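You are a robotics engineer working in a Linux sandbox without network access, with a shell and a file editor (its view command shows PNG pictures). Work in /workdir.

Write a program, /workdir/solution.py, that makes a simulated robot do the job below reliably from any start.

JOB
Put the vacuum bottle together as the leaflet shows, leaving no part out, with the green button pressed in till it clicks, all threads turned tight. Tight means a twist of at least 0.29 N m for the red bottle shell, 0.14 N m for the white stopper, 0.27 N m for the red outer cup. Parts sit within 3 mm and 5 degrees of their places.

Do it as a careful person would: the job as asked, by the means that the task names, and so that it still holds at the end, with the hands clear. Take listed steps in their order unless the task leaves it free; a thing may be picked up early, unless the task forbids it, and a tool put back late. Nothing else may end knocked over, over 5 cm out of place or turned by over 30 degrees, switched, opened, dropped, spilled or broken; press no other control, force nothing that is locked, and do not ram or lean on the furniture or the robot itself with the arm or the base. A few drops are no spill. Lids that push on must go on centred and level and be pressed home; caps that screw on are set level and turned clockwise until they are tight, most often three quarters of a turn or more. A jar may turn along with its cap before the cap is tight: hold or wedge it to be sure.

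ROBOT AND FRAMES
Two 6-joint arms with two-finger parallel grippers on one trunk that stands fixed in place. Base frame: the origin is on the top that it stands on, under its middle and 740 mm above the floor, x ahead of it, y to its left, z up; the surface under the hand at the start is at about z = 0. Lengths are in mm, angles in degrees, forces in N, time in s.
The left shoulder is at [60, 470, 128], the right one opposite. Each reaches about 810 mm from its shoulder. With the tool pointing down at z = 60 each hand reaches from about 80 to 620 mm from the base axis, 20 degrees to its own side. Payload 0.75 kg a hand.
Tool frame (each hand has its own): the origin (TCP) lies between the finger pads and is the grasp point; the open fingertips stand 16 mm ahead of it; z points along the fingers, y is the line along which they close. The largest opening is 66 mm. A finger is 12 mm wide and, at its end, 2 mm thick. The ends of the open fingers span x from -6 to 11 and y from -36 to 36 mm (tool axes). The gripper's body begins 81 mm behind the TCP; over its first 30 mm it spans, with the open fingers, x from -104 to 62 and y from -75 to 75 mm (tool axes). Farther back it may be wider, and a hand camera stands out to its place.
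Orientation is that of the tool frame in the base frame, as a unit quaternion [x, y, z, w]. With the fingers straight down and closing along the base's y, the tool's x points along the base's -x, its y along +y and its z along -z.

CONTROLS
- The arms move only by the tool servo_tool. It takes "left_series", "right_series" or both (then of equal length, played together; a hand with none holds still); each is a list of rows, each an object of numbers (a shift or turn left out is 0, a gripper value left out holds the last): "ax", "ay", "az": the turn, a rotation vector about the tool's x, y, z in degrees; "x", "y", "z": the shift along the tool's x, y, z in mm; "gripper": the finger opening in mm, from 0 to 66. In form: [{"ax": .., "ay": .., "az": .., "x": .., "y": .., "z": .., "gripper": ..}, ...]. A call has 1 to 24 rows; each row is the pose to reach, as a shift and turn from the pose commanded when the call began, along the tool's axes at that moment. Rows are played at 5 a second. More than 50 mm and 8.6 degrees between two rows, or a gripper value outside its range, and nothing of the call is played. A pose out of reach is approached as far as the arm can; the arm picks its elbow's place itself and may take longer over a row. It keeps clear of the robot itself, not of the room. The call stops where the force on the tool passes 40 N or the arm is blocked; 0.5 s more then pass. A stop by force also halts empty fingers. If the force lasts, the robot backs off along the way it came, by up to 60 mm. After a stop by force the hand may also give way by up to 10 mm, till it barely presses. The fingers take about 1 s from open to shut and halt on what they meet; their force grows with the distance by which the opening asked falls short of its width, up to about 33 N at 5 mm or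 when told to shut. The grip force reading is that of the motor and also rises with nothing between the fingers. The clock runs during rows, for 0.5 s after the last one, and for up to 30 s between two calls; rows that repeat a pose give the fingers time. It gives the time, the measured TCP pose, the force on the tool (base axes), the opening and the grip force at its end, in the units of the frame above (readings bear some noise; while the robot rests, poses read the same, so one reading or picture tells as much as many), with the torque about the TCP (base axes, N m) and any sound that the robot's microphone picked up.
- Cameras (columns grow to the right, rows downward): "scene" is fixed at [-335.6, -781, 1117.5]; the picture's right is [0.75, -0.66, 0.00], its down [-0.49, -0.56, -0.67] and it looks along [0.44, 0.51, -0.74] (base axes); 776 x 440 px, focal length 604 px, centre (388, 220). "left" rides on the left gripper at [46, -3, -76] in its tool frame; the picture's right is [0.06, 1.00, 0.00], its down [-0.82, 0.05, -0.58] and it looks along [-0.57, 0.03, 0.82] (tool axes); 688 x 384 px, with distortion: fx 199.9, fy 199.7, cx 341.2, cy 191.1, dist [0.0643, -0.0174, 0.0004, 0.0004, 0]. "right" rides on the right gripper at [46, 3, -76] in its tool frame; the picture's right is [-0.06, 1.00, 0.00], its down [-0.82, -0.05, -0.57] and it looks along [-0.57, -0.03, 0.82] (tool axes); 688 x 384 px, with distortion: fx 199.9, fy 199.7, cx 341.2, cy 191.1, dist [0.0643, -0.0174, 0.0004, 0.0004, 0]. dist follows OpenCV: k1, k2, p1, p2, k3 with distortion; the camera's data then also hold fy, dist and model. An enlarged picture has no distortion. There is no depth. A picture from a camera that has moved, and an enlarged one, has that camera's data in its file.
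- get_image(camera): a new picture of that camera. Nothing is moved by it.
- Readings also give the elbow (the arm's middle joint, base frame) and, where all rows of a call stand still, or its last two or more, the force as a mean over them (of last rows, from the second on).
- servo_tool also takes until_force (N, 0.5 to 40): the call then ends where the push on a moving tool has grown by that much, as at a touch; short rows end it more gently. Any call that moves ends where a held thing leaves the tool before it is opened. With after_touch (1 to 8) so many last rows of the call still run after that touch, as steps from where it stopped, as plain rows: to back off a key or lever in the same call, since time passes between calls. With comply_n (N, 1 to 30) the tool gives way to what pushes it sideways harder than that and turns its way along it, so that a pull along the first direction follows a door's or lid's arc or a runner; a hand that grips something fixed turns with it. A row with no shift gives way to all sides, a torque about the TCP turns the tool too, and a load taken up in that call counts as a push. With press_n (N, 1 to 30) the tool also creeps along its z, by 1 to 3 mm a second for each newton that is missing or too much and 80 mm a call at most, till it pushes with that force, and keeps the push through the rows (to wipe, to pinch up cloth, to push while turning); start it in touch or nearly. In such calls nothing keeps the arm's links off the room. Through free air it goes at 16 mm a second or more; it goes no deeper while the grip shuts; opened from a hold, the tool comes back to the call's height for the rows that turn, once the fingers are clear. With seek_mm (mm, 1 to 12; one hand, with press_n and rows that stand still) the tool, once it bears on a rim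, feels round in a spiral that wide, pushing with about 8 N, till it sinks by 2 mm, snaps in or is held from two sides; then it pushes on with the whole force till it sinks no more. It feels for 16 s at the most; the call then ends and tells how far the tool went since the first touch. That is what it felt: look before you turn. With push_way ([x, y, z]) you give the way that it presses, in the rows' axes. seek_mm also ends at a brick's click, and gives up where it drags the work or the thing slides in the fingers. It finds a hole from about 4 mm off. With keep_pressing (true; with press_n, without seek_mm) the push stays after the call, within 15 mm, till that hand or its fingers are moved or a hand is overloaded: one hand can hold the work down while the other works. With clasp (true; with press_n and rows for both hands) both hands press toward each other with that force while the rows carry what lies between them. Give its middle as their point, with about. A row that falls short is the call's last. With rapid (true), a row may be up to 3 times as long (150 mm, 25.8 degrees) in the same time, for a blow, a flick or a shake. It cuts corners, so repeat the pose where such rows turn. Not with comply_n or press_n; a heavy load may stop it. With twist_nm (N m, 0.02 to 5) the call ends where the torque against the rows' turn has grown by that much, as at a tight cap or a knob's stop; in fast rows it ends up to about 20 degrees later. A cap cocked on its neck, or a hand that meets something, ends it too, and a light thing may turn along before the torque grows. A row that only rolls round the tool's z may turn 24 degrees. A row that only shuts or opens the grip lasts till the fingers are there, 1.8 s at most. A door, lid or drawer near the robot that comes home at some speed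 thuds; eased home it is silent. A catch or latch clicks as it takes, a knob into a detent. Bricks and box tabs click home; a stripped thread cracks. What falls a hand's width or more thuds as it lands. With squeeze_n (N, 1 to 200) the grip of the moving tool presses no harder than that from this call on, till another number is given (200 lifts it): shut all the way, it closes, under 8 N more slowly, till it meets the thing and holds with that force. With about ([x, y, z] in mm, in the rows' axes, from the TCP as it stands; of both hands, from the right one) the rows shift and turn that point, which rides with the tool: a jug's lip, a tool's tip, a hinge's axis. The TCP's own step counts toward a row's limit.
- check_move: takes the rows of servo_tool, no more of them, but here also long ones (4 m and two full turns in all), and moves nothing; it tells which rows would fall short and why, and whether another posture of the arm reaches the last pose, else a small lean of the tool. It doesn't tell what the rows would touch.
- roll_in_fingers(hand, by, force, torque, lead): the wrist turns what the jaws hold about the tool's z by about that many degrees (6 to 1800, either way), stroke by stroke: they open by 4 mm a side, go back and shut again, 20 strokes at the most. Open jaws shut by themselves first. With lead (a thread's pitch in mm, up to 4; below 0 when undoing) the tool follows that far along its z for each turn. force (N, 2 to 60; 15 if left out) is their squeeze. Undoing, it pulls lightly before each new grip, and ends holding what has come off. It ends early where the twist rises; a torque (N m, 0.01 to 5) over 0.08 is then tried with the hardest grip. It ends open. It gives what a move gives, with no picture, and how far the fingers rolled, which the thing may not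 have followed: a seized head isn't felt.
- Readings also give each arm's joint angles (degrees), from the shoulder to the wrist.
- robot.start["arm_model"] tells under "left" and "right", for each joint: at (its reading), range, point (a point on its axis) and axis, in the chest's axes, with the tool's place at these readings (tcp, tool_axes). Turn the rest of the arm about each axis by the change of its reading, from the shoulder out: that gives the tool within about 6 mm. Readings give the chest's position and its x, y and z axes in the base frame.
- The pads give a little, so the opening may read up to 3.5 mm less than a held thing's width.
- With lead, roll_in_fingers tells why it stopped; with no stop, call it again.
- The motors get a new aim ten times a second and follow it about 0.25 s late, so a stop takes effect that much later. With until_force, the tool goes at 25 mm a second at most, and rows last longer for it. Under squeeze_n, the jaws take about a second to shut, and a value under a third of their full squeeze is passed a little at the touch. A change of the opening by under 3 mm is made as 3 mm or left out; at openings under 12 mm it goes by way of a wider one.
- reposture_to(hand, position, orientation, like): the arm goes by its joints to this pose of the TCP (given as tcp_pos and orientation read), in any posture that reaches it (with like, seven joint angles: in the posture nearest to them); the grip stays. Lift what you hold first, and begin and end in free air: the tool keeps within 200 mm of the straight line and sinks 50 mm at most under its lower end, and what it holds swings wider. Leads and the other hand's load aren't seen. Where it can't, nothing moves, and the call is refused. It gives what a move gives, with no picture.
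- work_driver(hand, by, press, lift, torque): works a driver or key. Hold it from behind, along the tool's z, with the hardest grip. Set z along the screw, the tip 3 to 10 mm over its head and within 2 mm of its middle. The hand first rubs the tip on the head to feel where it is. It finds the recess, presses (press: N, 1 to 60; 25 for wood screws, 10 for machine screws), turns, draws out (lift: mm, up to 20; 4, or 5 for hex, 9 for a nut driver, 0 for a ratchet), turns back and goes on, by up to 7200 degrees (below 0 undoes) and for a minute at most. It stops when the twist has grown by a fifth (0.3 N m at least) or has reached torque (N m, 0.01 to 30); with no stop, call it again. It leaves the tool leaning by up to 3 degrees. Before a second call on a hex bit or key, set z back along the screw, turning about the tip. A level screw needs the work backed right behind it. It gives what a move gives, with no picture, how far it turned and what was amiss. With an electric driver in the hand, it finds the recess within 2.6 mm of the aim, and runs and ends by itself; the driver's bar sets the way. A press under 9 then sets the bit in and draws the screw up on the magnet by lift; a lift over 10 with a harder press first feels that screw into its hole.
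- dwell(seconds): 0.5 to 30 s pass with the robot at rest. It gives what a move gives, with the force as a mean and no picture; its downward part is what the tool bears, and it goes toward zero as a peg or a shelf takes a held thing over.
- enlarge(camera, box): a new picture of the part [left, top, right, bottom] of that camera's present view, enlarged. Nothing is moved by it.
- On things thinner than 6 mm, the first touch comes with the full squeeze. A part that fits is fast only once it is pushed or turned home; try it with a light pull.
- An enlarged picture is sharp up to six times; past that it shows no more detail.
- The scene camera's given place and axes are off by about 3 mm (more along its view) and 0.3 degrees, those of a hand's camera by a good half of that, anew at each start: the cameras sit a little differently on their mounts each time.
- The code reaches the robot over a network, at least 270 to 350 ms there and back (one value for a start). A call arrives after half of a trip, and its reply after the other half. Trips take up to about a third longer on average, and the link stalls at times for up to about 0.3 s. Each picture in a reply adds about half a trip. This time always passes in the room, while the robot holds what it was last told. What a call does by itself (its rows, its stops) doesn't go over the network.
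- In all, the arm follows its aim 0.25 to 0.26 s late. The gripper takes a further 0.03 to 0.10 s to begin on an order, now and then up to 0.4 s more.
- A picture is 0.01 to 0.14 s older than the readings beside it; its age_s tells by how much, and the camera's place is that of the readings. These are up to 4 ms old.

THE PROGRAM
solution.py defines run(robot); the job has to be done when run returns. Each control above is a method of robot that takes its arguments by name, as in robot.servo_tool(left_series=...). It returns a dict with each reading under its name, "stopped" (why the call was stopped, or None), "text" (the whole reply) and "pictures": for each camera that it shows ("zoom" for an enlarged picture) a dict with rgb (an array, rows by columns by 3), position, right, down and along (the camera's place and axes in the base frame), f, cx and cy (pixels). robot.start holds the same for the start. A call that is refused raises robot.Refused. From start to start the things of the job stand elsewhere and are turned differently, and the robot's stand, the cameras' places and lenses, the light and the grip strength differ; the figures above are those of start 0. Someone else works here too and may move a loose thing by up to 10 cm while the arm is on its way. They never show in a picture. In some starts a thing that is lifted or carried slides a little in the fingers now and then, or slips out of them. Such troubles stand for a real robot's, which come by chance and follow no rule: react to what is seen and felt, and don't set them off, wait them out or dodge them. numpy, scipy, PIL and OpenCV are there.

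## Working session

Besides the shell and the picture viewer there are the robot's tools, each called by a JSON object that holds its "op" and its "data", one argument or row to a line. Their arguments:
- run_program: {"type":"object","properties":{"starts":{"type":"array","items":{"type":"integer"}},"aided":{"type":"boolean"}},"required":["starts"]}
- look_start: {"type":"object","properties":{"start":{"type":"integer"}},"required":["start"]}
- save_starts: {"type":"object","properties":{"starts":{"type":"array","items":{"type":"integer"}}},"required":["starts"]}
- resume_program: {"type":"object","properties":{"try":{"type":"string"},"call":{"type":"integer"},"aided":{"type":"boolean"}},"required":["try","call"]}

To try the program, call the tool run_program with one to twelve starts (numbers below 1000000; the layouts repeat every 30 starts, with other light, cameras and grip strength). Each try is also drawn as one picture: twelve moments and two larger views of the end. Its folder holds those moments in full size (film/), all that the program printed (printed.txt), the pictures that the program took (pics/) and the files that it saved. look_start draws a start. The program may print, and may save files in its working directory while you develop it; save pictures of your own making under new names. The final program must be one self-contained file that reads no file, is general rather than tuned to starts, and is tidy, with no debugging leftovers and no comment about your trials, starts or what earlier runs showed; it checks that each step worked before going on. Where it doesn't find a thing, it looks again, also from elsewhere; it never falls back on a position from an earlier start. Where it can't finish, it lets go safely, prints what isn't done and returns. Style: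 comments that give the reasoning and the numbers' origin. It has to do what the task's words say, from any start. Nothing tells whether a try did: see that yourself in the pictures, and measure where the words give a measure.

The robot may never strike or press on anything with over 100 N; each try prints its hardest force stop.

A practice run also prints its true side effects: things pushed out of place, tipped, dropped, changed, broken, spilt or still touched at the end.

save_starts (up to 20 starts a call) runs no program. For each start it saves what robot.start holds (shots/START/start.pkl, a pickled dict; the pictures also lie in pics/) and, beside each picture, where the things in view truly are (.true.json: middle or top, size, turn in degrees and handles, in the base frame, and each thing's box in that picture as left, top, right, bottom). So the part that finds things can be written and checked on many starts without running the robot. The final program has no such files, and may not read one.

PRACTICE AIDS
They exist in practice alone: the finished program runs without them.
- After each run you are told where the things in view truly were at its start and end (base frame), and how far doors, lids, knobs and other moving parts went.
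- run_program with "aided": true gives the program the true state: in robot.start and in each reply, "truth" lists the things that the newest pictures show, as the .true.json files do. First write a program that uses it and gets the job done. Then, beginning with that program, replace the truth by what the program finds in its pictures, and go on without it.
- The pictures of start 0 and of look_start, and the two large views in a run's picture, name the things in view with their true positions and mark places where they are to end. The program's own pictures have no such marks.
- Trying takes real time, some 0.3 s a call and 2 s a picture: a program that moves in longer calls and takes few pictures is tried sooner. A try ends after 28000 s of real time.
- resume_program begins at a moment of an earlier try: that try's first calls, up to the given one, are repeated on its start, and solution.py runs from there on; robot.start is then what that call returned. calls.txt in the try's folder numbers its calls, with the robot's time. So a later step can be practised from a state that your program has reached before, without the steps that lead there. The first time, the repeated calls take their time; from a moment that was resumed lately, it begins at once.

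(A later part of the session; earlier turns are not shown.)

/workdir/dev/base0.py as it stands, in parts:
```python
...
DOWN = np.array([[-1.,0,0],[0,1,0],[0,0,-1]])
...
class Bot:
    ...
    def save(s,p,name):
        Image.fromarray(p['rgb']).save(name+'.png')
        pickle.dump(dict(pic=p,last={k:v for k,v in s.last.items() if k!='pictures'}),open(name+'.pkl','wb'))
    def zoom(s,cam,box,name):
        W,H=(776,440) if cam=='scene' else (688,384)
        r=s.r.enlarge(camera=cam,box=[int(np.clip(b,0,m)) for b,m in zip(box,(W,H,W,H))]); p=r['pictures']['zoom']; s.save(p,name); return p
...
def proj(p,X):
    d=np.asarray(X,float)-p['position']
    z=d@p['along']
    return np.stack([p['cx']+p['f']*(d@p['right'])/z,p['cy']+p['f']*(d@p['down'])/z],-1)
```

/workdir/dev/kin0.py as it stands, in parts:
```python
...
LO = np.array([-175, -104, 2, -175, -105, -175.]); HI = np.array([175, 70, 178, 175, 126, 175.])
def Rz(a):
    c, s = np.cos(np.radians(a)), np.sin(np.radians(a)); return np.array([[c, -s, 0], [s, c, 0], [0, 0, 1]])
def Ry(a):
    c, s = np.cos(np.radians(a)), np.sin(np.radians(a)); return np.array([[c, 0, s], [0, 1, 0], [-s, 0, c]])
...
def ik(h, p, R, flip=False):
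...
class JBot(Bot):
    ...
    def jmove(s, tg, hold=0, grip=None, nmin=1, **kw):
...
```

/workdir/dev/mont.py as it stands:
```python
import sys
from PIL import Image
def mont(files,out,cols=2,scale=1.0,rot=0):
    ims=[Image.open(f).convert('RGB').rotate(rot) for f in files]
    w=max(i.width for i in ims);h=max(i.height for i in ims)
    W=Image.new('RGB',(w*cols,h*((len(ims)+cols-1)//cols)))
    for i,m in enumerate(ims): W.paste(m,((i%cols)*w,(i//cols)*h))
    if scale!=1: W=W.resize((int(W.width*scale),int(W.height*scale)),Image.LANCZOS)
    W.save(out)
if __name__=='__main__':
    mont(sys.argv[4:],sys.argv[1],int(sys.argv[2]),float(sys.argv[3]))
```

View /tmp/a.png

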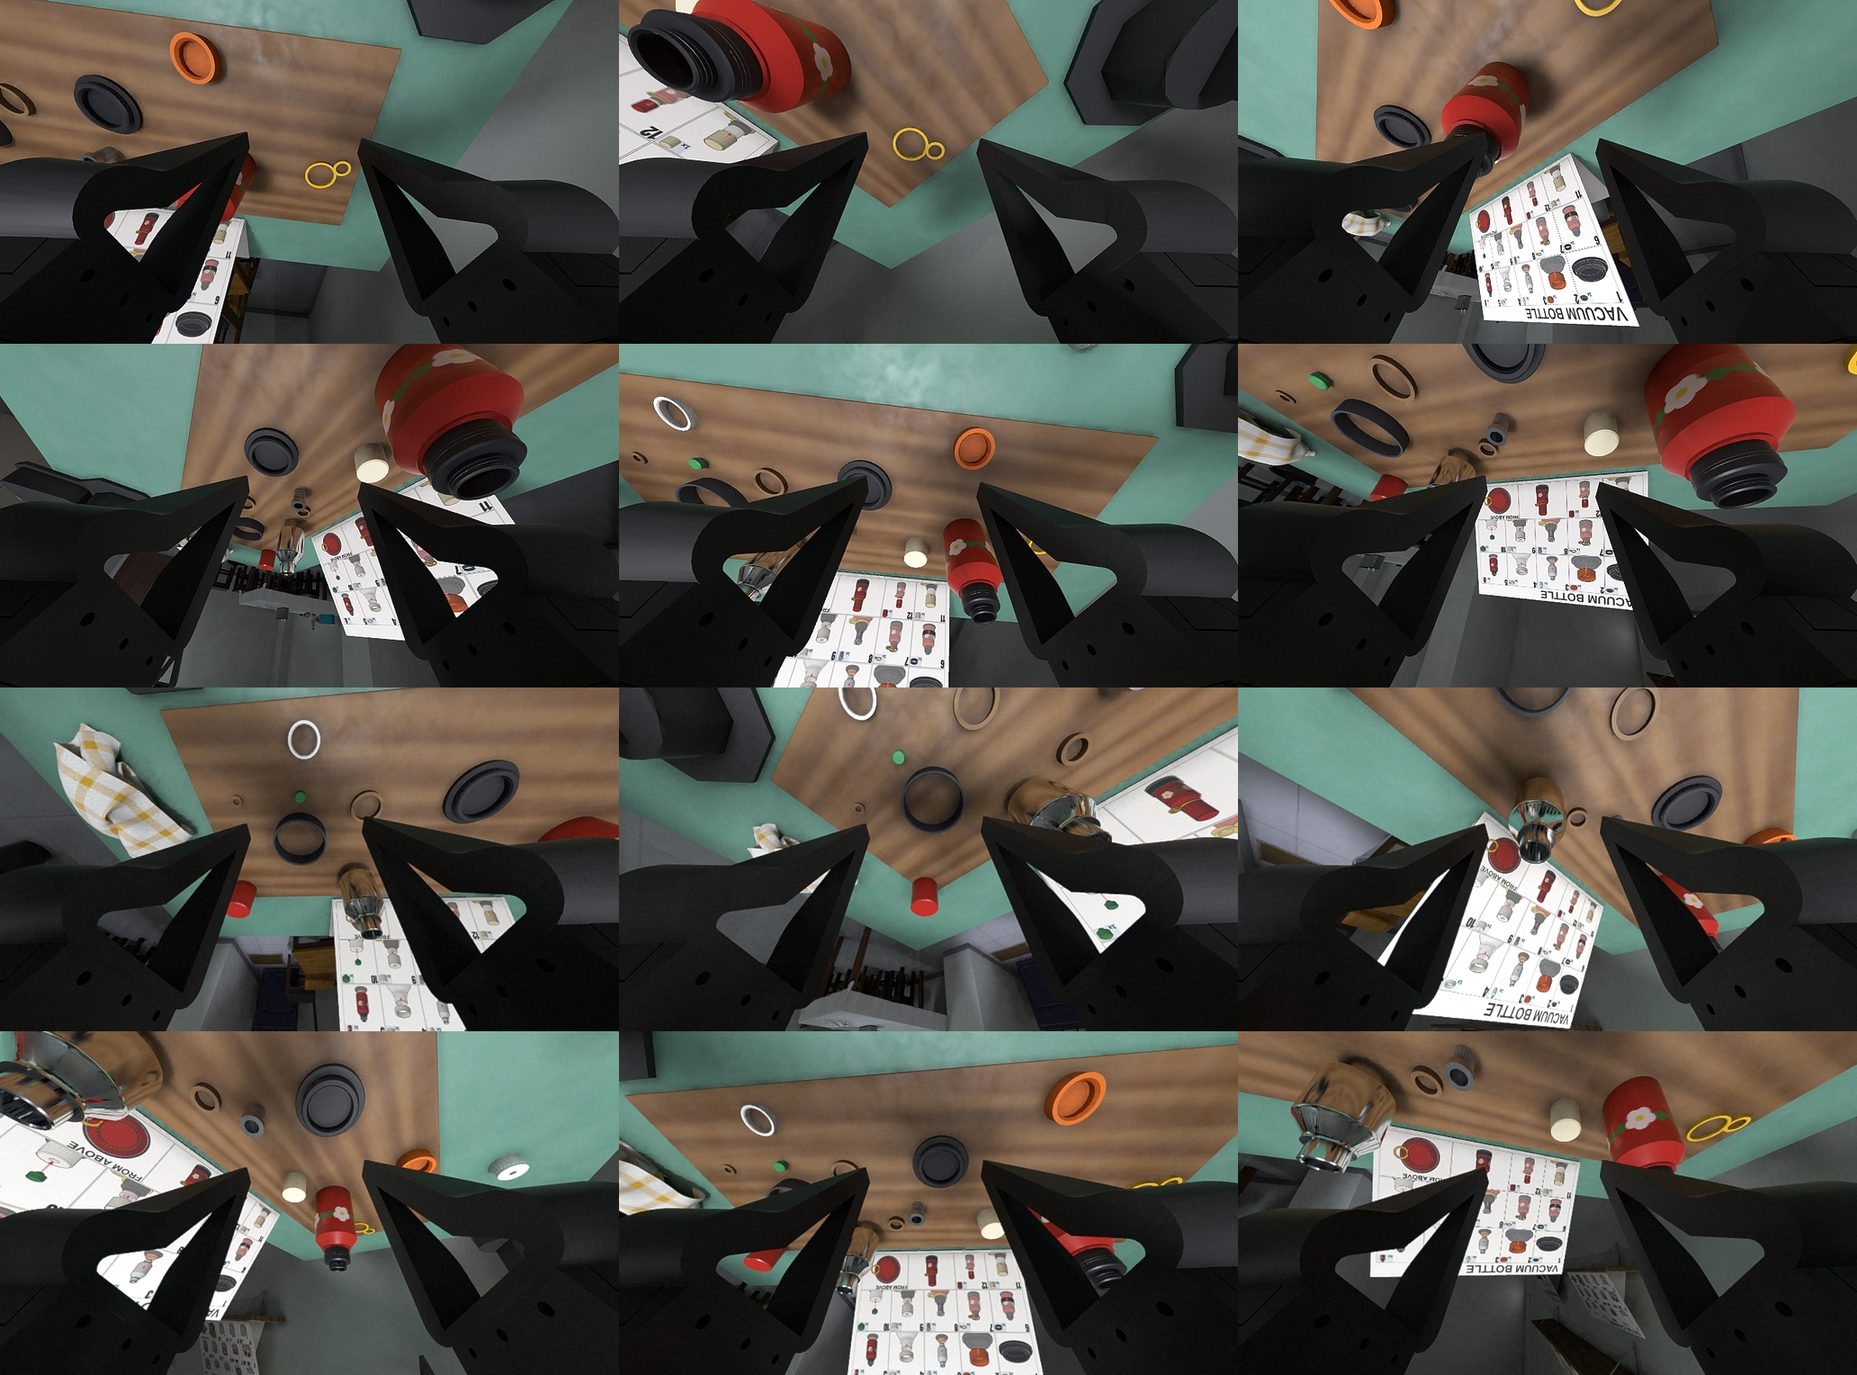

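```bash
cd /workdir/runs/; ls 006_start22/*.png 006_start10/*.png | grep -v full | tr '\n' ' '; cd 006_start25; python3 ../../dev/mont.py /tmp/a.png 3 0.9 h00_orange_cushion.png h01_red_bottle_shell.png h01_yellow_carrying_ring.png h03_cream_inner_cup.png h05_red_bottle_shell.png h05_tea_strainer.png h06_white_stopper.png h07_white_gasket.png h08_green_pouring_button.png h08_grey_bumper_ring.png h09_bottle_liner.png h10_bottle_foot.png
```

```text
006_start10/film.png 006_start10/h00_white_stopper.png 006_start10/h01_cream_inner_cup.png 006_start10/h01_red_bottle_shell.png 006_start10/h02_cream_inner_cup.png 006_start10/h02_red_bottle_shell.png 006_start10/h02_yellow_carrying_ring.png 006_start10/h03_bottle_foot.png 006_start10/h03_cream_inner_cup.png 006_start10/h03_orange_cushion.png 006_start10/h03_red_bottle_shell.png 006_start10/h03_tea_strainer.png 006_start10/h04_orange_cushion.png 006_start10/h05_bottle_liner.png 006_start10/h05_cream_inner_cup.png 006_start10/h05_red_bottle_shell.png 006_start10/h05_tea_strainer.png 006_start10/h06_white_stopper.png 006_start10/h07_white_gasket.png 006_start10/h08_grey_bumper_ring.png 006_start10/h08_red_outer_cup.png 006_start10/h09_bottle_liner.png 006_start10/h09_grey_bumper_ring.png 006_start10/h10_bottle_foot.png 006_start10/h10_orange_cushion.png 006_start10/h10_tea_strainer.png 006_start10/h11_bottle_foot.png 006_start10/h11_orange_cushion.png 006_start10/h12_bottle_liner.png 006_start10/h12_cream_inner_cup.png 006_start10/h12_tea_strainer.png 006_start10/scene.png 006_start22/film.png 006_start22/h00_white_stopper.png 006_start22/h00_yellow_carrying_ring.png 006_start22/h01_yellow_carrying_ring.png 006_start22/h02_red_bottle_shell.png 006_start22/h03_bottle_foot.png 006_start22/h03_red_bottle_shell.png 006_start22/h04_orange_cushion.png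 006_start22/h04_red_bottle_shell.png 006_start22/h04_white_stopper.png 006_start22/h05_bottle_liner.png 006_start22/h06_orange_cushion.png 006_start22/h06_white_stopper.png 006_start22/h07_white_gasket.png 006_start22/h08_bottle_liner.png 006_start22/h08_grey_bumper_ring.png 006_start22/h09_bottle_liner.png 006_start22/h09_red_outer_cup.png 006_start22/h09_tea_strainer.png 006_start22/h10_bottle_foot.png 006_start22/h10_tea_strainer.png 006_start22/h11_bottle_foot.png 006_start22/h12_red_bottle_shell.png 006_start22/h12_tea_strainer.png 006_start22/h13_bottle_liner.png 006_start22/h13_white_gasket.png 006_start22/scene.png 
```

View /tmp/a.png

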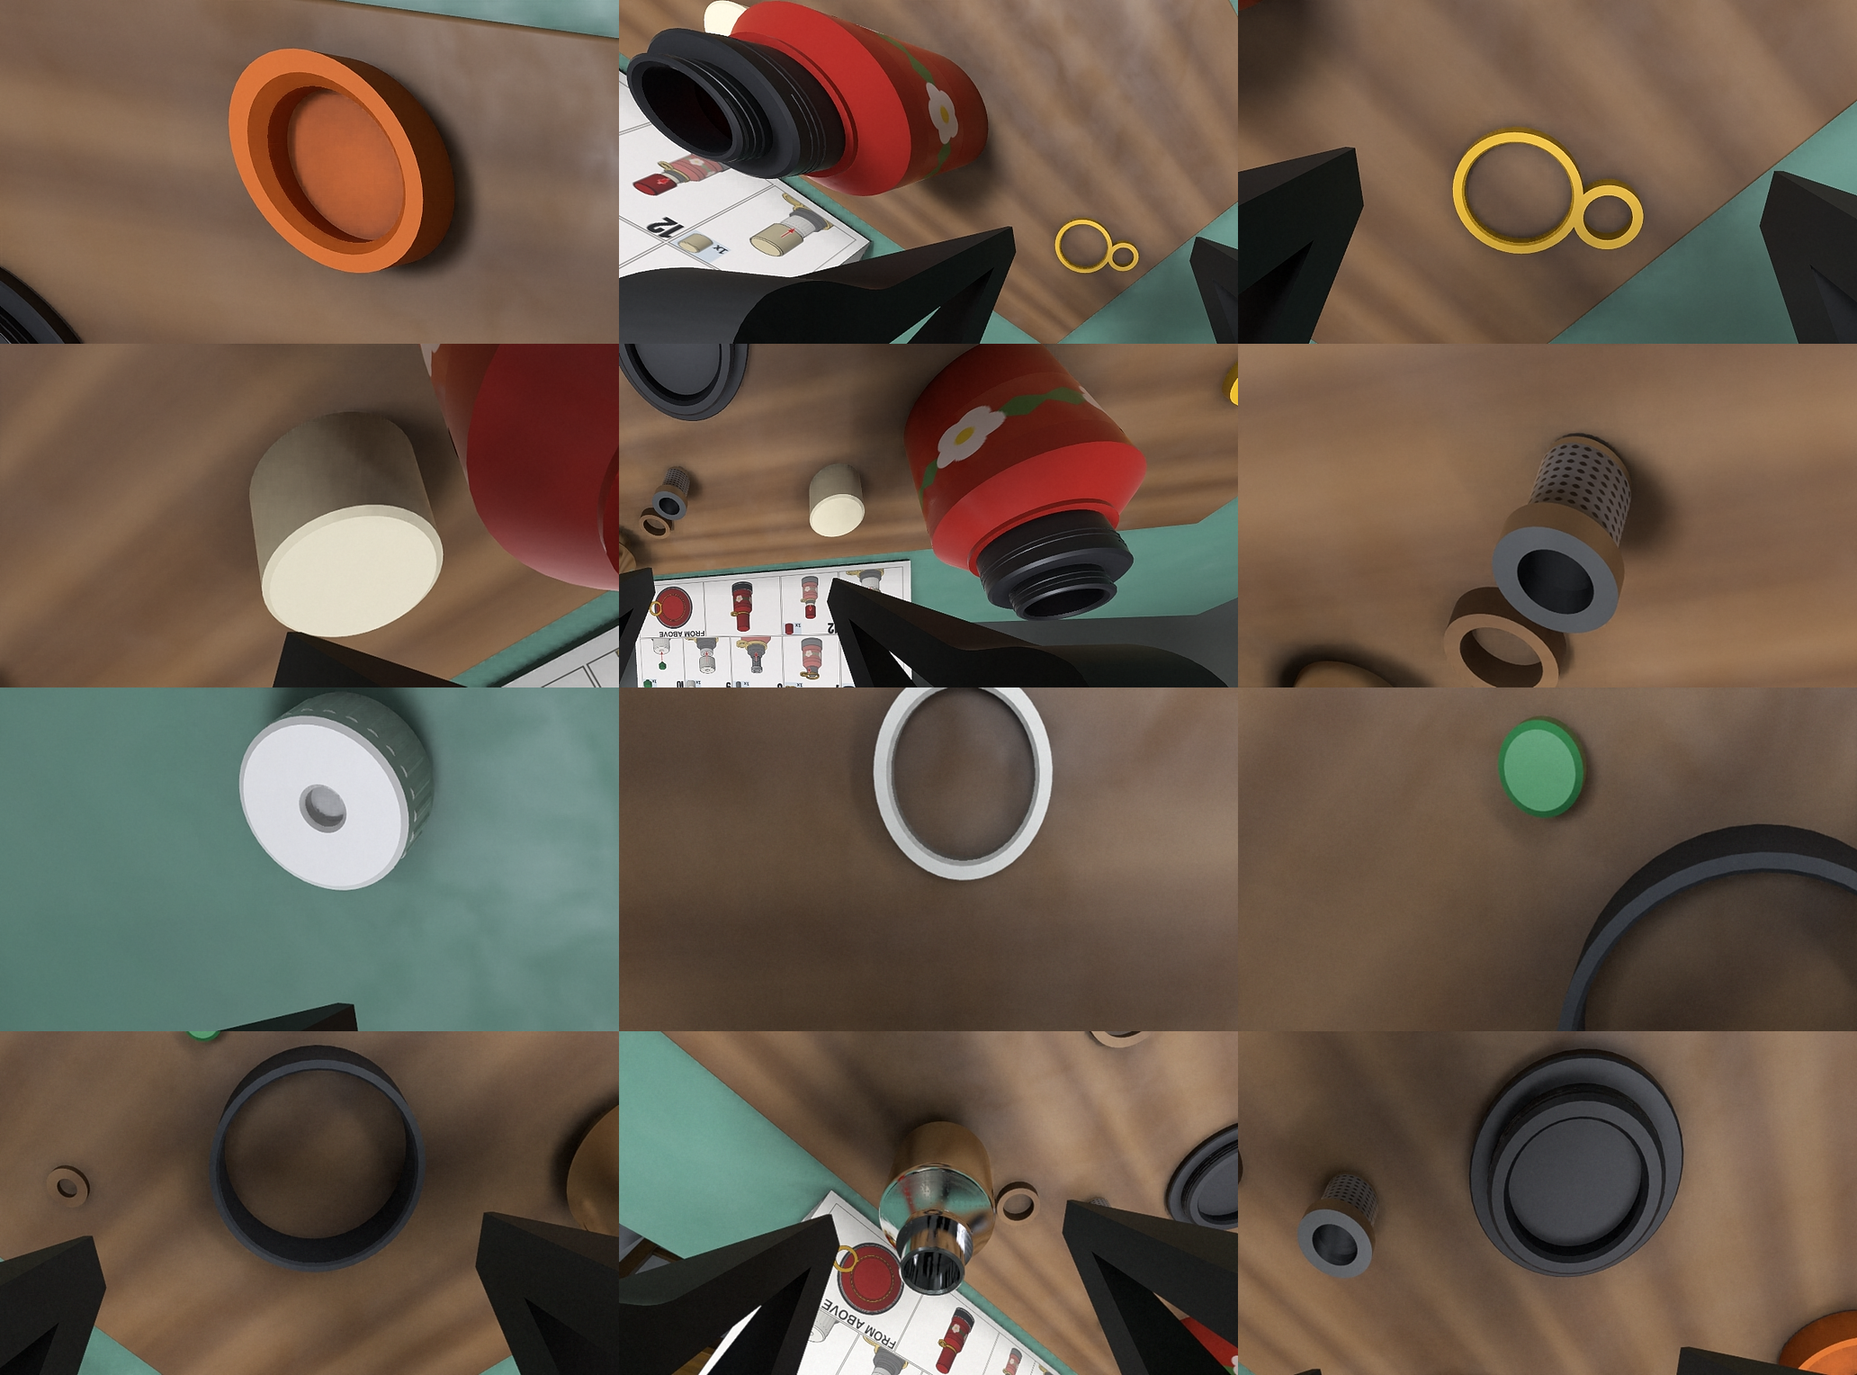

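```bash
cd /workdir; cat > dev/base1.py <<'EOF'
import numpy as np, cv2, json, pickle
from PIL import Image
from scipy.spatial.transform import Rotation as Rot
np.set_printoptions(precision=2, suppress=True, linewidth=200)
EOF
cat dev/base0.py dev/kin0.py > solution.py; cat >> solution.py <<'EOF'
def run(robot):
    b=JBot(robot)
    T={t['name']:t for t in robot.start['truth']}
    b.jmove({'left':np.array([30,-20,90,0,100,0.]),'right':np.array([-30,-20,90,0,100,0.])})
    r=robot.get_image(camera='scene')
    for t in r.get('truth',[]): T[t['name']]=t
    sc=r['pictures']['scene']
    b.save(sc,'scene')
    json.dump(T,open('truth.json','w'))
    for n,t in T.items():
        if n in('leaflet','bottle work board','yellow teacloth'): continue
        u,v=proj(sc,t['centre'])
        if 0<u<776 and 0<v<440:
            b.zoom('scene',[u-64,v-36,u+65,v+37],'s_'+n.replace(' ','_'))
    # side views: camera 35 degrees below the level, hand turned camera-up
    for h,sg in(('left',1),('right',-1)):
        k=0
        for x,y,z,head,lean in[(230,330,160,-20,55),(230,250,160,-25,55),(200,130,130,-45,50),(330,330,190,-50,60),(250,400,150,10,45),(150,350,130,-120,20)]:
            R=Rz(head*sg)@Ry(-lean)@DOWN@Rz(180)
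            best=None
            for sp in (0,-15,15,-30,30):
                q=ik(h,np.array([x,y*sg,z+40.]),R@Rz(sp))
                if q is not None and (q>LO+3).all() and (q<HI-3).all(): best=q;break
            if best is None: continue
            b.jmove({h:np.r_[best[0],-20,80,best[3:]]})
            b.jmove({h:best})
            p=b.zoom(h,[0,0,688,384],f'{h[0]}{k:02d}_full')
            for n,t in T.items():
                if n in('leaflet','bottle work board','yellow teacloth'): continue
                d=np.array(t['centre'])-p['position']
                if d@p['along']<50 or np.linalg.norm(d)>400: continue
                u,v=proj(dict(p,f=199.9,cx=341.2,cy=191.1),t['centre'])
                s=max(32,1.0*max(t['size'])*200/(d@p['along'])*.6+14)
                if 60<u<628 and 20<v<150 or (290<u<390 and 10<v<300):
                    b.zoom(h,[u-s*1.79,v-s,u+s*1.79,v+s],f'{h[0]}{k:02d}_'+n.replace(' ','_'))
            b.jmove({h:np.r_[best[0],-20,80,best[3:]]})
            k+=1
        b.jmove({h:np.array([30*sg,-20,90,0,100,0.])})
    pickle.dump(b.log,open('log.pkl','wb'))
EOF
cat > dev/vis0.py <<'EOF'
import numpy as np, cv2
from scipy.spatial.transform import Rotation as Rot
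def unit(v): return v / np.maximum(np.linalg.norm(v, axis=-1, keepdims=True), 1e-12)
def rot(v): return cv2.Rodrigues(np.asarray(v, float))[0]
class View:
    def __init__(s, p):
        s.rgb = p['rgb']; s.o = np.array(p['position'], float)
        s.R = Rot.from_matrix(np.array([p['right'], p['down'], p['along']]).T).as_matrix()
        s.f, s.c = p['f'], np.array([p['cx'], p['cy']]) - 0.5
        s.h, s.w = s.rgb.shape[:2]
        s.log = np.log(cv2.GaussianBlur(s.rgb.astype(np.float32), (0, 0), 0.8) + 20)
    def proj(s, X):
        c = (X - s.o) @ s.R
        return s.c + s.f * c[..., :2] / np.maximum(c[..., 2:], 1e-3)
def hit(prof, o, d):
    """Least t at which o + t d meets the solid of revolution."""
    a, b = prof, np.roll(prof, -1, 0); k = (a[:, 0] + b[:, 0]) > 0; a, b = a[k], b[k]
    dr, dz = (b - a).T; dz = np.where(abs(dz) < 1e-3, 1e-3, dz); k = dr / dz
    A0 = a[:, 0] + k * (o[2] - a[:, 1]); B0 = k * d[:, 2:3]
    A = (d[:, 0] ** 2 + d[:, 1] ** 2)[:, None] - B0 ** 2
    B = (d[:, :2] @ o[:2])[:, None] - A0 * B0; C = o[0] ** 2 + o[1] ** 2 - A0 ** 2
    disc = B * B - A * C; root = np.sqrt(np.maximum(disc, 0)); best = np.full(len(d), np.inf)
    for sg in (1, -1):
        t = (-B + sg * root) / A; u = (o[2] + t * d[:, 2:3] - a[:, 1]) / dz
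        best = np.minimum(best, np.where((disc > 0) & (u >= 0) & (u <= 1) & (t > 0), t, np.inf).min(1))
    return best
def edges(prof, o, step):
    """points, tangents, vertex weights"""
    P, T, W = [], [], []; K = len(prof)
    seg = np.roll(prof, -1, 0) - prof; n = unit(np.c_[seg[:, 1], -seg[:, 0]])
    for i, (r, z) in enumerate(prof):
        if r <= 0 or n[i] @ n[i - 1] > 0.985: continue
        a = np.arange(0, 1, 1 / max(12, int(2 * np.pi * r / step))) * 2 * np.pi + i
        P.append(np.c_[r * np.cos(a), r * np.sin(a), np.full(len(a), z)]); T.append(np.c_[-np.sin(a), np.cos(a), 0 * a])
        w = np.zeros((len(a), K)); w[:, i] = 1; W.append(w)
    rho, az = np.hypot(o[0], o[1]), np.arctan2(o[1], o[0])
    for i in range(K):
        if n[i, 0] < 0.05: continue
        c = (n[i] @ prof[i] - n[i, 1] * o[2]) / (n[i, 0] * rho + 1e-9)
        if abs(c) >= 1: continue
        m = int(np.linalg.norm(seg[i]) / step + 0.5)
        if not m: continue
        u = (np.arange(m) + 0.5) / m; r, z = (prof[i] + u[:, None] * seg[i]).T
        for a in (az + np.arccos(c), az - np.arccos(c)):
            P.append(np.c_[r * np.cos(a), r * np.sin(a), z]); T.append(np.tile(unit(np.array([seg[i, 0] * np.cos(a), seg[i, 0] * np.sin(a), seg[i, 1]])), (m, 1)))
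            w = np.zeros((m, K)); w[:, i] = 1 - u; w[:, (i + 1) % K] = u; W.append(w)
    P, T, W = map(np.concatenate, (P, T, W))
    d = P - o; L = np.linalg.norm(d, axis=1)
    k = hit(prof, o, d / L[:, None]) > L - 0.6
    return P[k], T[k], W[k]
def profiles(v, uv, nrm, L):
    s = np.arange(-L - 1, L + 2, dtype=np.float32); tan = nrm[:, ::-1] * [1, -1]; acc = 0
    for t in (-1.5, 0, 1.5):
        m = (uv[:, None] + t * tan[:, None] + s[None, :, None] * nrm[:, None]).astype(np.float32)
        acc = acc + cv2.remap(v.log, m[..., 0], m[..., 1], cv2.INTER_LINEAR, borderMode=cv2.BORDER_REPLICATE)
    return np.linalg.norm(acc[:, 2:] - acc[:, :-2], axis=2) / 6
def peaks(e, L, n=5):
    a, b, c = e[:, :-2], e[:, 1:-1], e[:, 2:]
    st = np.where((b > a) & (b >= c), b, 0)
    i = np.argsort(-st, 1)[:, :n]; g = lambda x: np.take_along_axis(x, i, 1)
    off = i - (L - 1) + np.clip(0.5 * (g(a) - g(c)) / np.minimum(g(a) - 2 * g(b) + g(c), -1e-9), -.5, .5)
    s = g(st); return off, s * s / (s * s + 0.04 ** 2)
def anneal(J, off, wt, prior, d, sig):
    for s in sig:
        r = off - (J @ d)[:, None]; w = wt * np.exp(-0.5 * (r / s) ** 2)
        tot = w.sum(1); m = (w * off).sum(1) / (tot + 1e-12); c = tot / (tot + 0.3)
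        H = (J * c[:, None]).T @ J / (s * s) + prior
        d = np.linalg.solve(H, J.T @ (c * m) / (s * s))
    return d, w.max(1), H
def pixjac(v, X, nrm):
    c = (X - v.o) @ v.R
    g = np.c_[nrm, -(nrm * c[:, :2]).sum(1) / c[:, 2]] * (v.f / c[:, 2:])
    return g @ v.R.T
def normals(v, X, T):
    uv = v.proj(X); t = unit(v.proj(X + 0.05 * T) - uv); return uv, t[:, ::-1] * [1, -1]
def shift_search(v, uv, nrm, rng, sc):
    im = cv2.resize(v.log, None, fx=sc, fy=sc, interpolation=cv2.INTER_AREA)
    gx, gy = cv2.Sobel(im, cv2.CV_32F, 1, 0) / 8, cv2.Sobel(im, cv2.CV_32F, 0, 1) / 8
    xx, xy, yy = (gx * gx).sum(2), (gx * gy).sum(2), (gy * gy).sum(2); den = xx + yy + 0.05 ** 2
    r = int(rng * sc); pad = 2 * r + 2
    F = [cv2.copyMakeBorder(cv2.GaussianBlur(x, (0, 0), 0.8), pad, pad, pad, pad, cv2.BORDER_CONSTANT) for x in ((xx - yy) / den, 2 * xy / den)]
    S = np.zeros((2 * r + 1, 2 * r + 1), np.float32)
    for (x, y), (a, b) in zip(np.round((uv + .5) * sc - .5).astype(int) + pad, nrm):
        if r <= x < F[0].shape[1] - r and r <= y < F[0].shape[0] - r:
            S += (a * a - b * b) * F[0][y - r:y + r + 1, x - r:x + r + 1] + 2 * a * b * F[1][y - r:y + r + 1, x - r:x + r + 1]
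    y, x = np.unravel_index(S.argmax(), S.shape)
    return np.array([x - r, y - r]) / sc, S.max() / len(uv)
EOF
```

```text
(no output)
```

{"op": "run_program", "data": {
  "starts": [13,22],
  "aided": true
}}

```text
start 13: the program ran to its end; ended at 187 s after 103 calls; force stops 0; side effects: none; picture: runs/007_start13/film.png
truly, at the start (base frame, mm): orange cushion middle [144.0, -103.0, 12.0], turned -169.0 degrees; bottle liner middle [318.0, -160.0, 81.0], turned -90.0 degrees; white gasket middle [193.0, -232.0, 14.0], turned 179.0 degrees; grey bumper ring middle [440.0, -258.0, 23.0], turned -81.0 degrees; yellow carrying ring middle [356.0, 423.0, 12.0], turned 129.0 degrees; tea strainer middle [456.0, -162.0, 30.0], turned -35.0 degrees; cream inner cup middle [506.0, 121.0, 30.0], turned 123.0 degrees; red bottle shell middle [423.0, 12.0, 51.0], turned 113.0 degrees; white stopper middle [167.0, 283.0, 20.0], turned -20.0 degrees; green pouring button middle [291.0, -344.0, 15.0], turned 101.0 degrees; red outer cup middle [503.0, -395.0, 41.0], turned 2.0 degrees; bottle foot middle [308.0, 10.0, 18.0], turned -90.0 degrees; bottle work board middle [363.0, 10.0, 10.0], turned -90.0 degrees; leaflet middle [656.0, 10.0, 133.0], turned -90.0 degrees
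truly, at the end (base frame, mm): orange cushion middle [144.0, -103.0, 12.0], turned -169.0 degrees; bottle liner middle [318.0, -160.0, 81.0], turned -90.0 degrees; white gasket middle [193.0, -232.0, 14.0], turned 179.0 degrees; grey bumper ring middle [440.0, -258.0, 23.0], turned -81.0 degrees; yellow carrying ring middle [356.0, 423.0, 12.0], turned 129.0 degrees; tea strainer middle [456.0, -162.0, 30.0], turned -35.0 degrees; cream inner cup middle [506.0, 121.0, 30.0], turned 123.0 degrees; red bottle shell middle [423.0, 12.0, 51.0], turned 113.0 degrees; green pouring button middle [291.0, -344.0, 15.0], turned 101.0 degrees; red outer cup middle [503.0, -395.0, 41.0], turned 2.0 degrees; yellow teacloth middle [307.0, -554.0, 26.0], its own corners [[310.0, -523.0, 1.0], [400.0, -596.0, 1.0], [336.0, -497.0, 1.0], [192.0, -566.0, 1.0]], 17% lying open

start 22: the program ran to its end; ended at 194 s after 99 calls; force stops 0; side effects: none; picture: runs/007_start22/film.png
truly, at the start (base frame, mm): orange cushion middle [173.0, 152.0, 19.0], turned -135.0 degrees; bottle liner middle [318.0, -210.0, 81.0], turned -90.0 degrees; white gasket middle [210.0, -291.0, 14.0], turned -134.0 degrees; grey bumper ring middle [385.0, -352.0, 23.0], turned -92.0 degrees; yellow carrying ring middle [344.0, 316.0, 12.0], turned -115.0 degrees; tea strainer middle [441.0, -111.0, 30.0], turned 11.0 degrees; cream inner cup middle [490.0, -23.0, 30.0], turned -114.0 degrees; red bottle shell middle [334.0, 114.0, 51.0], turned -121.0 degrees; white stopper middle [218.0, 231.0, 23.0], turned -5.0 degrees; green pouring button middle [289.0, -521.0, 7.0], turned 46.0 degrees; red outer cup middle [515.0, -390.0, 41.0], turned 167.0 degrees; bottle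 foot middle [308.0, -40.0, 18.0], turned -90.0 degrees; bottle work board middle [363.0, -40.0, 10.0], turned -90.0 degrees; leaflet middle [656.0, -40.0, 133.0], turned -90.0 degrees
truly, at the end (base frame, mm): orange cushion middle [173.0, 152.0, 19.0], turned -135.0 degrees; bottle liner middle [318.0, -210.0, 81.0], turned -90.0 degrees; white gasket middle [210.0, -291.0, 14.0], turned -134.0 degrees; grey bumper ring middle [385.0, -352.0, 23.0], turned -92.0 degrees; yellow carrying ring middle [344.0, 316.0, 12.0], turned -115.0 degrees; tea strainer middle [441.0, -111.0, 30.0], turned 11.0 degrees; cream inner cup middle [490.0, -23.0, 30.0], turned -114.0 degrees; red bottle shell middle [334.0, 114.0, 51.0], turned -121.0 degrees; white stopper middle [218.0, 231.0, 23.0], turned -5.0 degrees; green pouring button middle [289.0, -521.0, 7.0], turned 46.0 degrees; red outer cup middle [515.0, -390.0, 41.0], turned 167.0 degrees; yellow teacloth middle [307.0, -604.0, 26.0], its own corners [[310.0, -573.0, 1.0], [400.0, -646.0, 1.0], [336.0, -547.0, 1.0], [192.0, -616.0, 1.0]], 17% lying open
STOP stopped in row 9 (left hand): the arm was blocked (upper arm on something outside); the commanded pose is now the measured one
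```

```bash
cd /workdir/runs/; python3 - <<'EOF'
import pickle,numpy as np
np.set_printoptions(precision=1,suppress=True,linewidth=200)
for l in pickle.load(open('007_start22/log.pkl','rb')):
    if l['r']['stopped']: print(l['qc'],l['r']['left_joint angles'],l['r']['left_elbow'],l['r']['left_force'])
print(min((l['r']['left_elbow'][1] for l in pickle.load(open('007_start13/log.pkl','rb'))),key=lambda y:-y))
EOF
ls 007_start13/[lr]*.png 007_start22/[lr]*.png | grep -v full | sed 's/007_start//' | tr '\n' ' '; cd 007_start13;  python3 ../../dev/mont.py /tmp/a.png 3 0.8 s_bottle_foot.png s_bottle_liner.png s_red_bottle_shell.png s_red_outer_cup.png s_green*.png s_white_stopper.png ../007_start22/s_green*.png s_tea*.png s_orange*.png
```

```text
[-79.1 -55.3 151.6  53.3  61.2 103.3] [80.5, -41.7, 0.0, 129.1, -54.3, 61.3, -99.3] [34.1, 623.1, 391.9] [-0.3, 1.3, -0.9]
681.0
13/l00_white_stopper.png 13/l01_bottle_foot.png 13/l01_white_stopper.png 13/l02_bottle_foot.png 13/l02_cream_inner_cup.png 13/l02_orange_cushion.png 13/l02_red_bottle_shell.png 13/l04_yellow_carrying_ring.png 13/l05_white_stopper.png 13/r00_bottle_liner.png 13/r00_green_pouring_button.png 13/r00_grey_bumper_ring.png 13/r00_red_outer_cup.png 13/r01_bottle_foot.png 13/r01_bottle_liner.png 13/r01_grey_bumper_ring.png 13/r01_tea_strainer.png 13/r01_white_gasket.png 13/r02_bottle_foot.png 13/r02_bottle_liner.png 13/r02_grey_bumper_ring.png 13/r02_orange_cushion.png 13/r02_red_bottle_shell.png 13/r02_tea_strainer.png 13/r03_green_pouring_button.png 13/r03_grey_bumper_ring.png 13/r03_tea_strainer.png 13/r04_green_pouring_button.png 13/r04_grey_bumper_ring.png 13/r04_red_outer_cup.png 13/r05_white_gasket.png 22/l00_orange_cushion.png 22/l00_red_bottle_shell.png 22/l00_white_stopper.png 22/l01_orange_cushion.png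 22/l01_red_bottle_shell.png 22/l04_white_stopper.png 22/l04_yellow_carrying_ring.png 22/l05_orange_cushion.png 22/l05_red_bottle_shell.png 22/l05_white_stopper.png 22/r00_bottle_liner.png 22/r00_grey_bumper_ring.png 22/r00_white_gasket.png 22/r01_bottle_foot.png 22/r01_bottle_liner.png 22/r01_tea_strainer.png 22/r01_white_gasket.png 22/r02_bottle_foot.png 22/r02_orange_cushion.png 22/r02_red_bottle_shell.png 22/r02_tea_strainer.png 22/r03_grey_bumper_ring.png 22/r04_grey_bumper_ring.png 22/r04_red_outer_cup.png 22/r05_bottle_liner.png 22/r05_green_pouring_button.png 22/r05_white_gasket.png 
```

View /tmp/a.png

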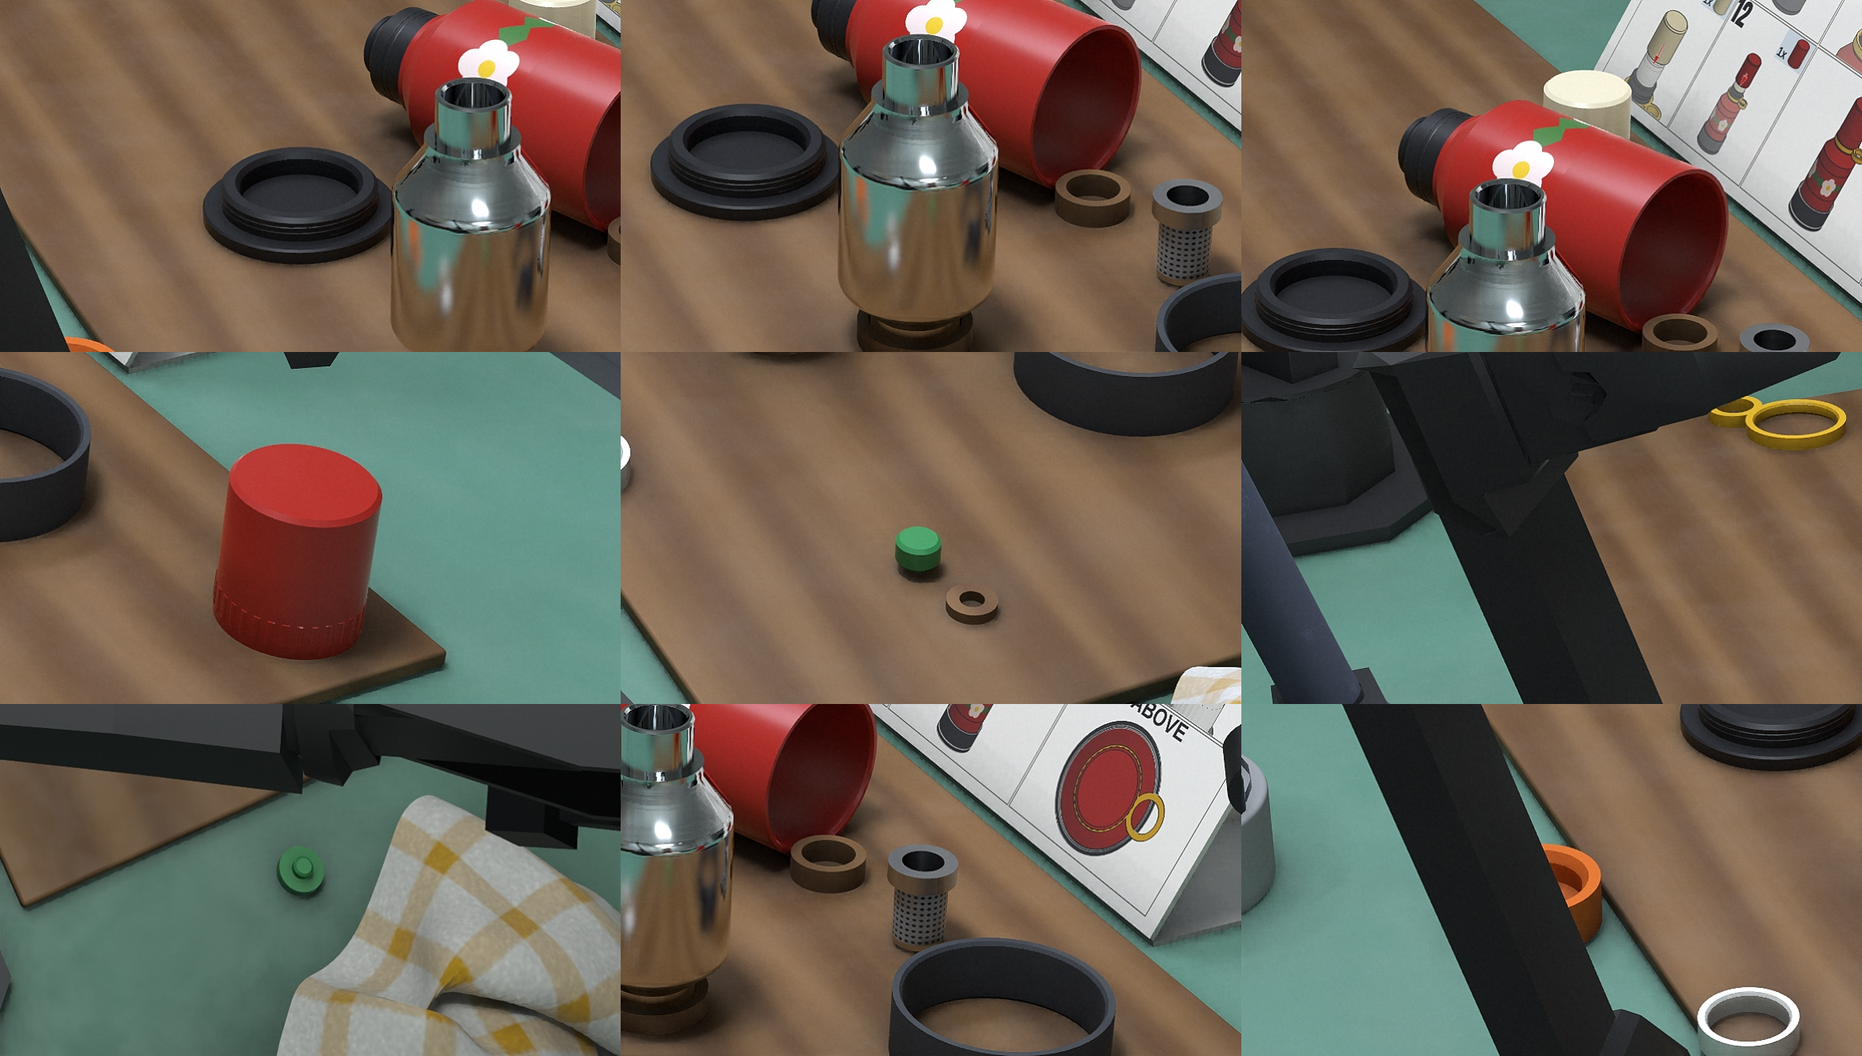

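```bash
cd /workdir
cat > dev/geo.py <<'EOF'
import sys,glob,pickle,json,os; sys.path.insert(0,'/workdir/dev')
from vis0 import *
np.set_printoptions(precision=2, suppress=True, linewidth=200)
P0={
'bottle_foot':[(0,0),(48,0),(48,5),(47,6),(38.5,6),(38.5,18),(36.5,20),(31.5,20),(30,18.5),(30,6),(0,6)],
'orange_cushion':[(0,0),(27,0),(29,2),(29,24),(23.5,24),(20.5,19),(20.5,12),(0,12)],
'bottle_liner':[(0,0),(18,0),(20,2),(20,16),(35,28),(35,94),(21,116),(21,121),(16,121),(16,144),(15,145),(13.5,145),(12.5,144),(12.5,100),(0,100)],
'white_gasket':[(18,0),(21,0),(21,11),(18,11),(17,10),(17,1)],
'red_bottle_shell':[(41,0),(43,0),(43,120),(29,140),(29,143),(26,143),(26,160),(24,162),(17,162),(17,171),(16,172),(14,172),(13,171),(13,150),(39,118),(39.5,2)],
'grey_bumper_ring':[(45,0),(48,0),(48,30),(45,30),(44,29),(44,1)],
'yellow_carrying_ring':[(28,0),(31,0),(31,8),(28,8),(27,7),(27,1)],
'tea_strainer':[(0,0),(11,0),(12,1),(12,35),(16,35),(16,43),(9,43),(9,3),(0,3)],
'white_stopper':[(18,0),(20,0),(20,27.5),(18.5,29),(5.5,29),(4.5,28),(4.5,23),(0,23),(0,20),(17,20)],
'green_pouring_button':[(0,0),(3.2,0),(4,.8),(4,5.5),(9,5.5),(9,13),(7.5,14.5),(0,14.5)],
'cream_inner_cup':[(22,0),(24,0),(24,42),(22,44),(0,44),(0,41),(21,41)],
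'red_outer_cup':[(27,0),(29.5,0),(29.5,63),(27.5,65),(0,65),(0,62),(26.5,62)],
}
PROF={k:np.array(v,float) for k,v in P0.items()}
if os.path.exists('/workdir/dev/prof.json'):
    PROF.update({k:np.array(v) for k,v in json.load(open('/workdir/dev/prof.json')).items()})
def tpose(t,name):
    c=np.array(t['centre'],float);H=PROF[name][:,1].max()
    R=Rot.from_euler('z',t['yaw'],degrees=True).as_matrix()
    if t['tilt']==90: R=R@Rot.from_euler('y',90,degrees=True).as_matrix()
    if t['tilt']==180: R=R@Rot.from_euler('y',180,degrees=True).as_matrix()
    p=c-R@[0,0,H/2]
    if 'carrying' in name: p=p-R@[15,0,0]
    return p,R
def model(v,name,p,R,px=5):
    dist=np.linalg.norm(p-v.o)
    P,T,W=edges(PROF[name],R.T@(v.o-p),px*dist/v.f)
    X=p+P@R.T;uv,n=normals(v,X,T@R.T)
    k=(uv[:,0]>2)&(uv[:,0]<v.w-3)&(uv[:,1]>2)&(uv[:,1]<v.h-3)
    return P[k],X[k],uv[k],n[k],W[k]
def fit(v,name,p,R,coarse=True,sp=6,sr=0.06):
    c=p+R@[0,0,PROF[name][:,1].max()/2]
    if coarse:
        P,X,uv,n,W=model(v,name,p,R)
        if len(uv)<20: return p,R,0
        rng=v.f*0.12 if v.f<1500 and v.w<700 else 50
        sc=min(1,60/(2*PROF[name][:,0].max()*v.f/np.linalg.norm(c-v.o)))
        sh,s=shift_search(v,uv,n,rng,sc)
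        u=v.proj(c);a=unit(np.r_[(u-v.c)/v.f,1]);b=unit(np.r_[(u+sh-v.c)/v.f,1])
        Q=rot(v.R@np.cross(a,b));p=v.o+Q@(p-v.o);R=Q@R
    for L,sig in((16,(6,5,4,3,3)),(10,(3,2,2,1.5)),(6,(1.5,1,1)),(4,(1,1,.8))):
        c=p+R@[0,0,PROF[name][:,1].max()/2]
        P,X,uv,n,W=model(v,name,p,R)
        if len(uv)<20: return p,R,0
        off,wt=peaks(profiles(v,uv,n,L),L)
        g=pixjac(v,X,n);J=np.c_[g,np.cross(X-c,g)]
        d,w,H=anneal(J,off,wt,np.diag([sp**-2]*3+[sr**-2]*3),np.zeros(6),sig)
        Q=rot(d[3:]);p=c+d[:3]+Q@(p-c);R=Q@R
    return p,R,w.mean()
def load(name,pats):
    out=[]
    for pat in pats:
      for f in sorted(glob.glob(f'/workdir/runs/{pat}_{name}.pkl')):
        T=json.load(open(os.path.dirname(f)+'/truth.json'));t=T[name.replace('_',' ')]
        if t['tilt'] not in(0,90,180): continue
        v=View(pickle.load(open(f,'rb'))['pic']);v.file=f
        p,R,s=fit(v,name,*tpose(t,name))
        out.append([v,p,R,s])
    return out
def overlay(v,name,p,R,size=460):
    P,X,uv,n,W=model(v,name,p,R,9)
    lo,hi=uv.min(0)-12,uv.max(0)+12;c=(lo+hi)/2;s=size/(hi-lo).max()
    M=np.array([[s,0,size/2-s*c[0]],[0,s,size/2-s*c[1]]])
    im=cv2.warpAffine((255*(v.rgb/255.)**.7).astype(np.uint8),M,(size,size),flags=cv2.INTER_CUBIC)
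    for u in (uv-c)*s+size/2: cv2.circle(im,tuple((u*16).astype(int)),14,(0,255,255),-1,cv2.LINE_AA,4)
    return im
def sheet(ims,out,cols=4):
    while len(ims)%cols: ims.append(ims[0]*0)
    cv2.imwrite(out,np.vstack([np.hstack(ims[i:i+cols]) for i in range(0,len(ims),cols)])[...,::-1])
def refine(name,obs,sig=(3,2,1.5,1,1),fixed=()):
    K=len(PROF[name]);P00=PROF[name].copy()
    for s in sig:
        Hs=np.eye(2*K)/1.5**2;gs=(P00-PROF[name]).ravel()/1.5**2;back=[];cnt=np.zeros(K)
        pr=PROF[name]
        for i in range(K):   # keep vertical and level faces so
            j=(i+1)%K
            for a in(0,1):
                if abs(P00[i,a]-P00[j,a])<1e-6:
                    e=np.zeros(2*K);e[2*i+a]=1;e[2*j+a]=-1;Hs+=1e6*np.outer(e,e)
            for a,val in((0,0),(0,P00[:,0].max()),(1,0),(1,P00[:,1].max())):
                if abs(P00[i,a]-val)<1e-6: Hs[2*i+a,2*i+a]+=1e6
        for o in obs:
            v,p,R,_=o;c=p+R@[0,0,pr[:,1].max()/2];L=int(3*s+2)
            P,X,uv,n,W=model(v,name,p,R,3);off,wt=peaks(profiles(v,uv,n,L),L)
            w=wt*np.exp(-.5*(off/s)**2);tot=w.sum(1);m=(w*off).sum(1)/(tot+1e-9);cw=tot/(tot+.3)/s**2
            g=pixjac(v,X,n);J=np.c_[g,np.cross(X-c,g)];gl=g@R
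            G=np.stack([W*(gl[:,:2]*unit(P[:,:2])).sum(1)[:,None],W*gl[:,2:]],2).reshape(len(P),-1)
            A=(J*cw[:,None]).T@J+np.diag([.1]*3+[300]*3);B=(J*cw[:,None]).T@G;a=J.T@(cw*m);Ai=np.linalg.inv(A)
            Hs+=(G*cw[:,None]).T@G-B.T@Ai@B;gs+=G.T@(cw*m)-B.T@Ai@a;back.append((Ai,a,B,c));cnt+=W.T@w.max(1);o[3]=w.max(1).mean()
        dv=np.linalg.solve(Hs,gs);PROF[name]=np.round(pr+dv.reshape(K,2),3)
        for o,(Ai,a,B,c) in zip(obs,back):
            d=Ai@(a-B@dv);Q=rot(d[3:]);o[1]=c+d[:3]+Q@(o[1]-c);o[2]=Q@o[2]
    print(name,len(obs),' '.join(f'({r:.1f},{z:.1f})#{int(c)}' for (r,z),c in zip(PROF[name],cnt)))
if __name__=='__main__':
    ims=[]
    for name in sys.argv[2:]:
        obs=load(name,['006*/h*','007*/[lr]*','007_start13/s'])
        obs.sort(key=lambda o:-o[3]);print(name,[round(float(o[3]),2) for o in obs])
        obs=[o for o in obs if o[3]>.6*obs[0][3]]
        refine(name,obs);refine(name,obs)
        n=int(sys.argv[1]);obs.sort(key=lambda o:-o[3]*o[0].f/np.linalg.norm(o[1]-o[0].o))
        ims+=[overlay(o[0],name,o[1],o[2]) for o in obs[:n]]
    sheet(ims,'/tmp/a.png')
EOF
python3 dev/geo.py 4 bottle_foot orange_cushion white_stopper
```

```text
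bottle_foot [0.63, 0.63, 0.63, 0.62, 0.6, 0.58, 0.54, 0.51, 0.5, 0.46, 0.45, 0.44, 0.42, 0.38, 0.37, 0.34]
bottle_foot 13 (0.0,0.0)#0 (48.0,0.0)#1040 (48.0,6.2)#806 (47.7,8.2)#1813 (39.3,8.2)#871 (39.3,17.2)#1140 (37.4,20.0)#1829 (31.9,20.0)#1606 (30.0,16.8)#1299 (30.0,8.3)#862 (0.0,8.3)#0
bottle_foot 13 (0.0,0.0)#0 (48.0,0.0)#1045 (48.0,7.7)#957 (47.6,8.2)#2003 (39.5,8.5)#872 (39.5,16.7)#1141 (37.3,20.0)#1846 (31.9,20.0)#1605 (29.9,16.8)#1316 (29.9,8.3)#864 (0.0,8.3)#0
orange_cushion [0.89, 0.83, 0.81, 0.81, 0.81, 0.77, 0.76, 0.74, 0.35, 0.34]
orange_cushion 8 (0.0,0.0)#0 (27.0,0.0)#0 (29.0,1.9)#576 (29.0,24.0)#1430 (23.6,24.0)#1050 (20.6,19.4)#817 (20.6,10.1)#506 (0.0,10.1)#0
orange_cushion 8 (0.0,0.0)#0 (27.0,0.0)#0 (29.0,1.9)#576 (29.0,24.0)#1429 (23.6,24.0)#1050 (20.6,19.4)#817 (20.6,10.1)#506 (0.0,10.1)#0
white_stopper [0.84, 0.82, 0.8, 0.8, 0.8, 0.78, 0.75, 0.75, 0.69]
white_stopper 9 (18.0,0.0)#0 (20.0,0.0)#626 (20.0,27.3)#1468 (18.4,29.0)#981 (5.5,29.0)#340 (4.7,26.7)#159 (4.7,22.4)#78 (0.0,22.4)#0 (0.0,20.0)#0 (17.0,20.0)#0
white_stopper 9 (18.0,0.0)#0 (20.0,0.0)#626 (20.0,27.3)#1467 (18.4,29.0)#980 (5.5,29.0)#340 (4.8,26.3)#155 (4.8,22.2)#75 (0.0,22.2)#0 (0.0,20.0)#0 (17.0,20.0)#0
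```

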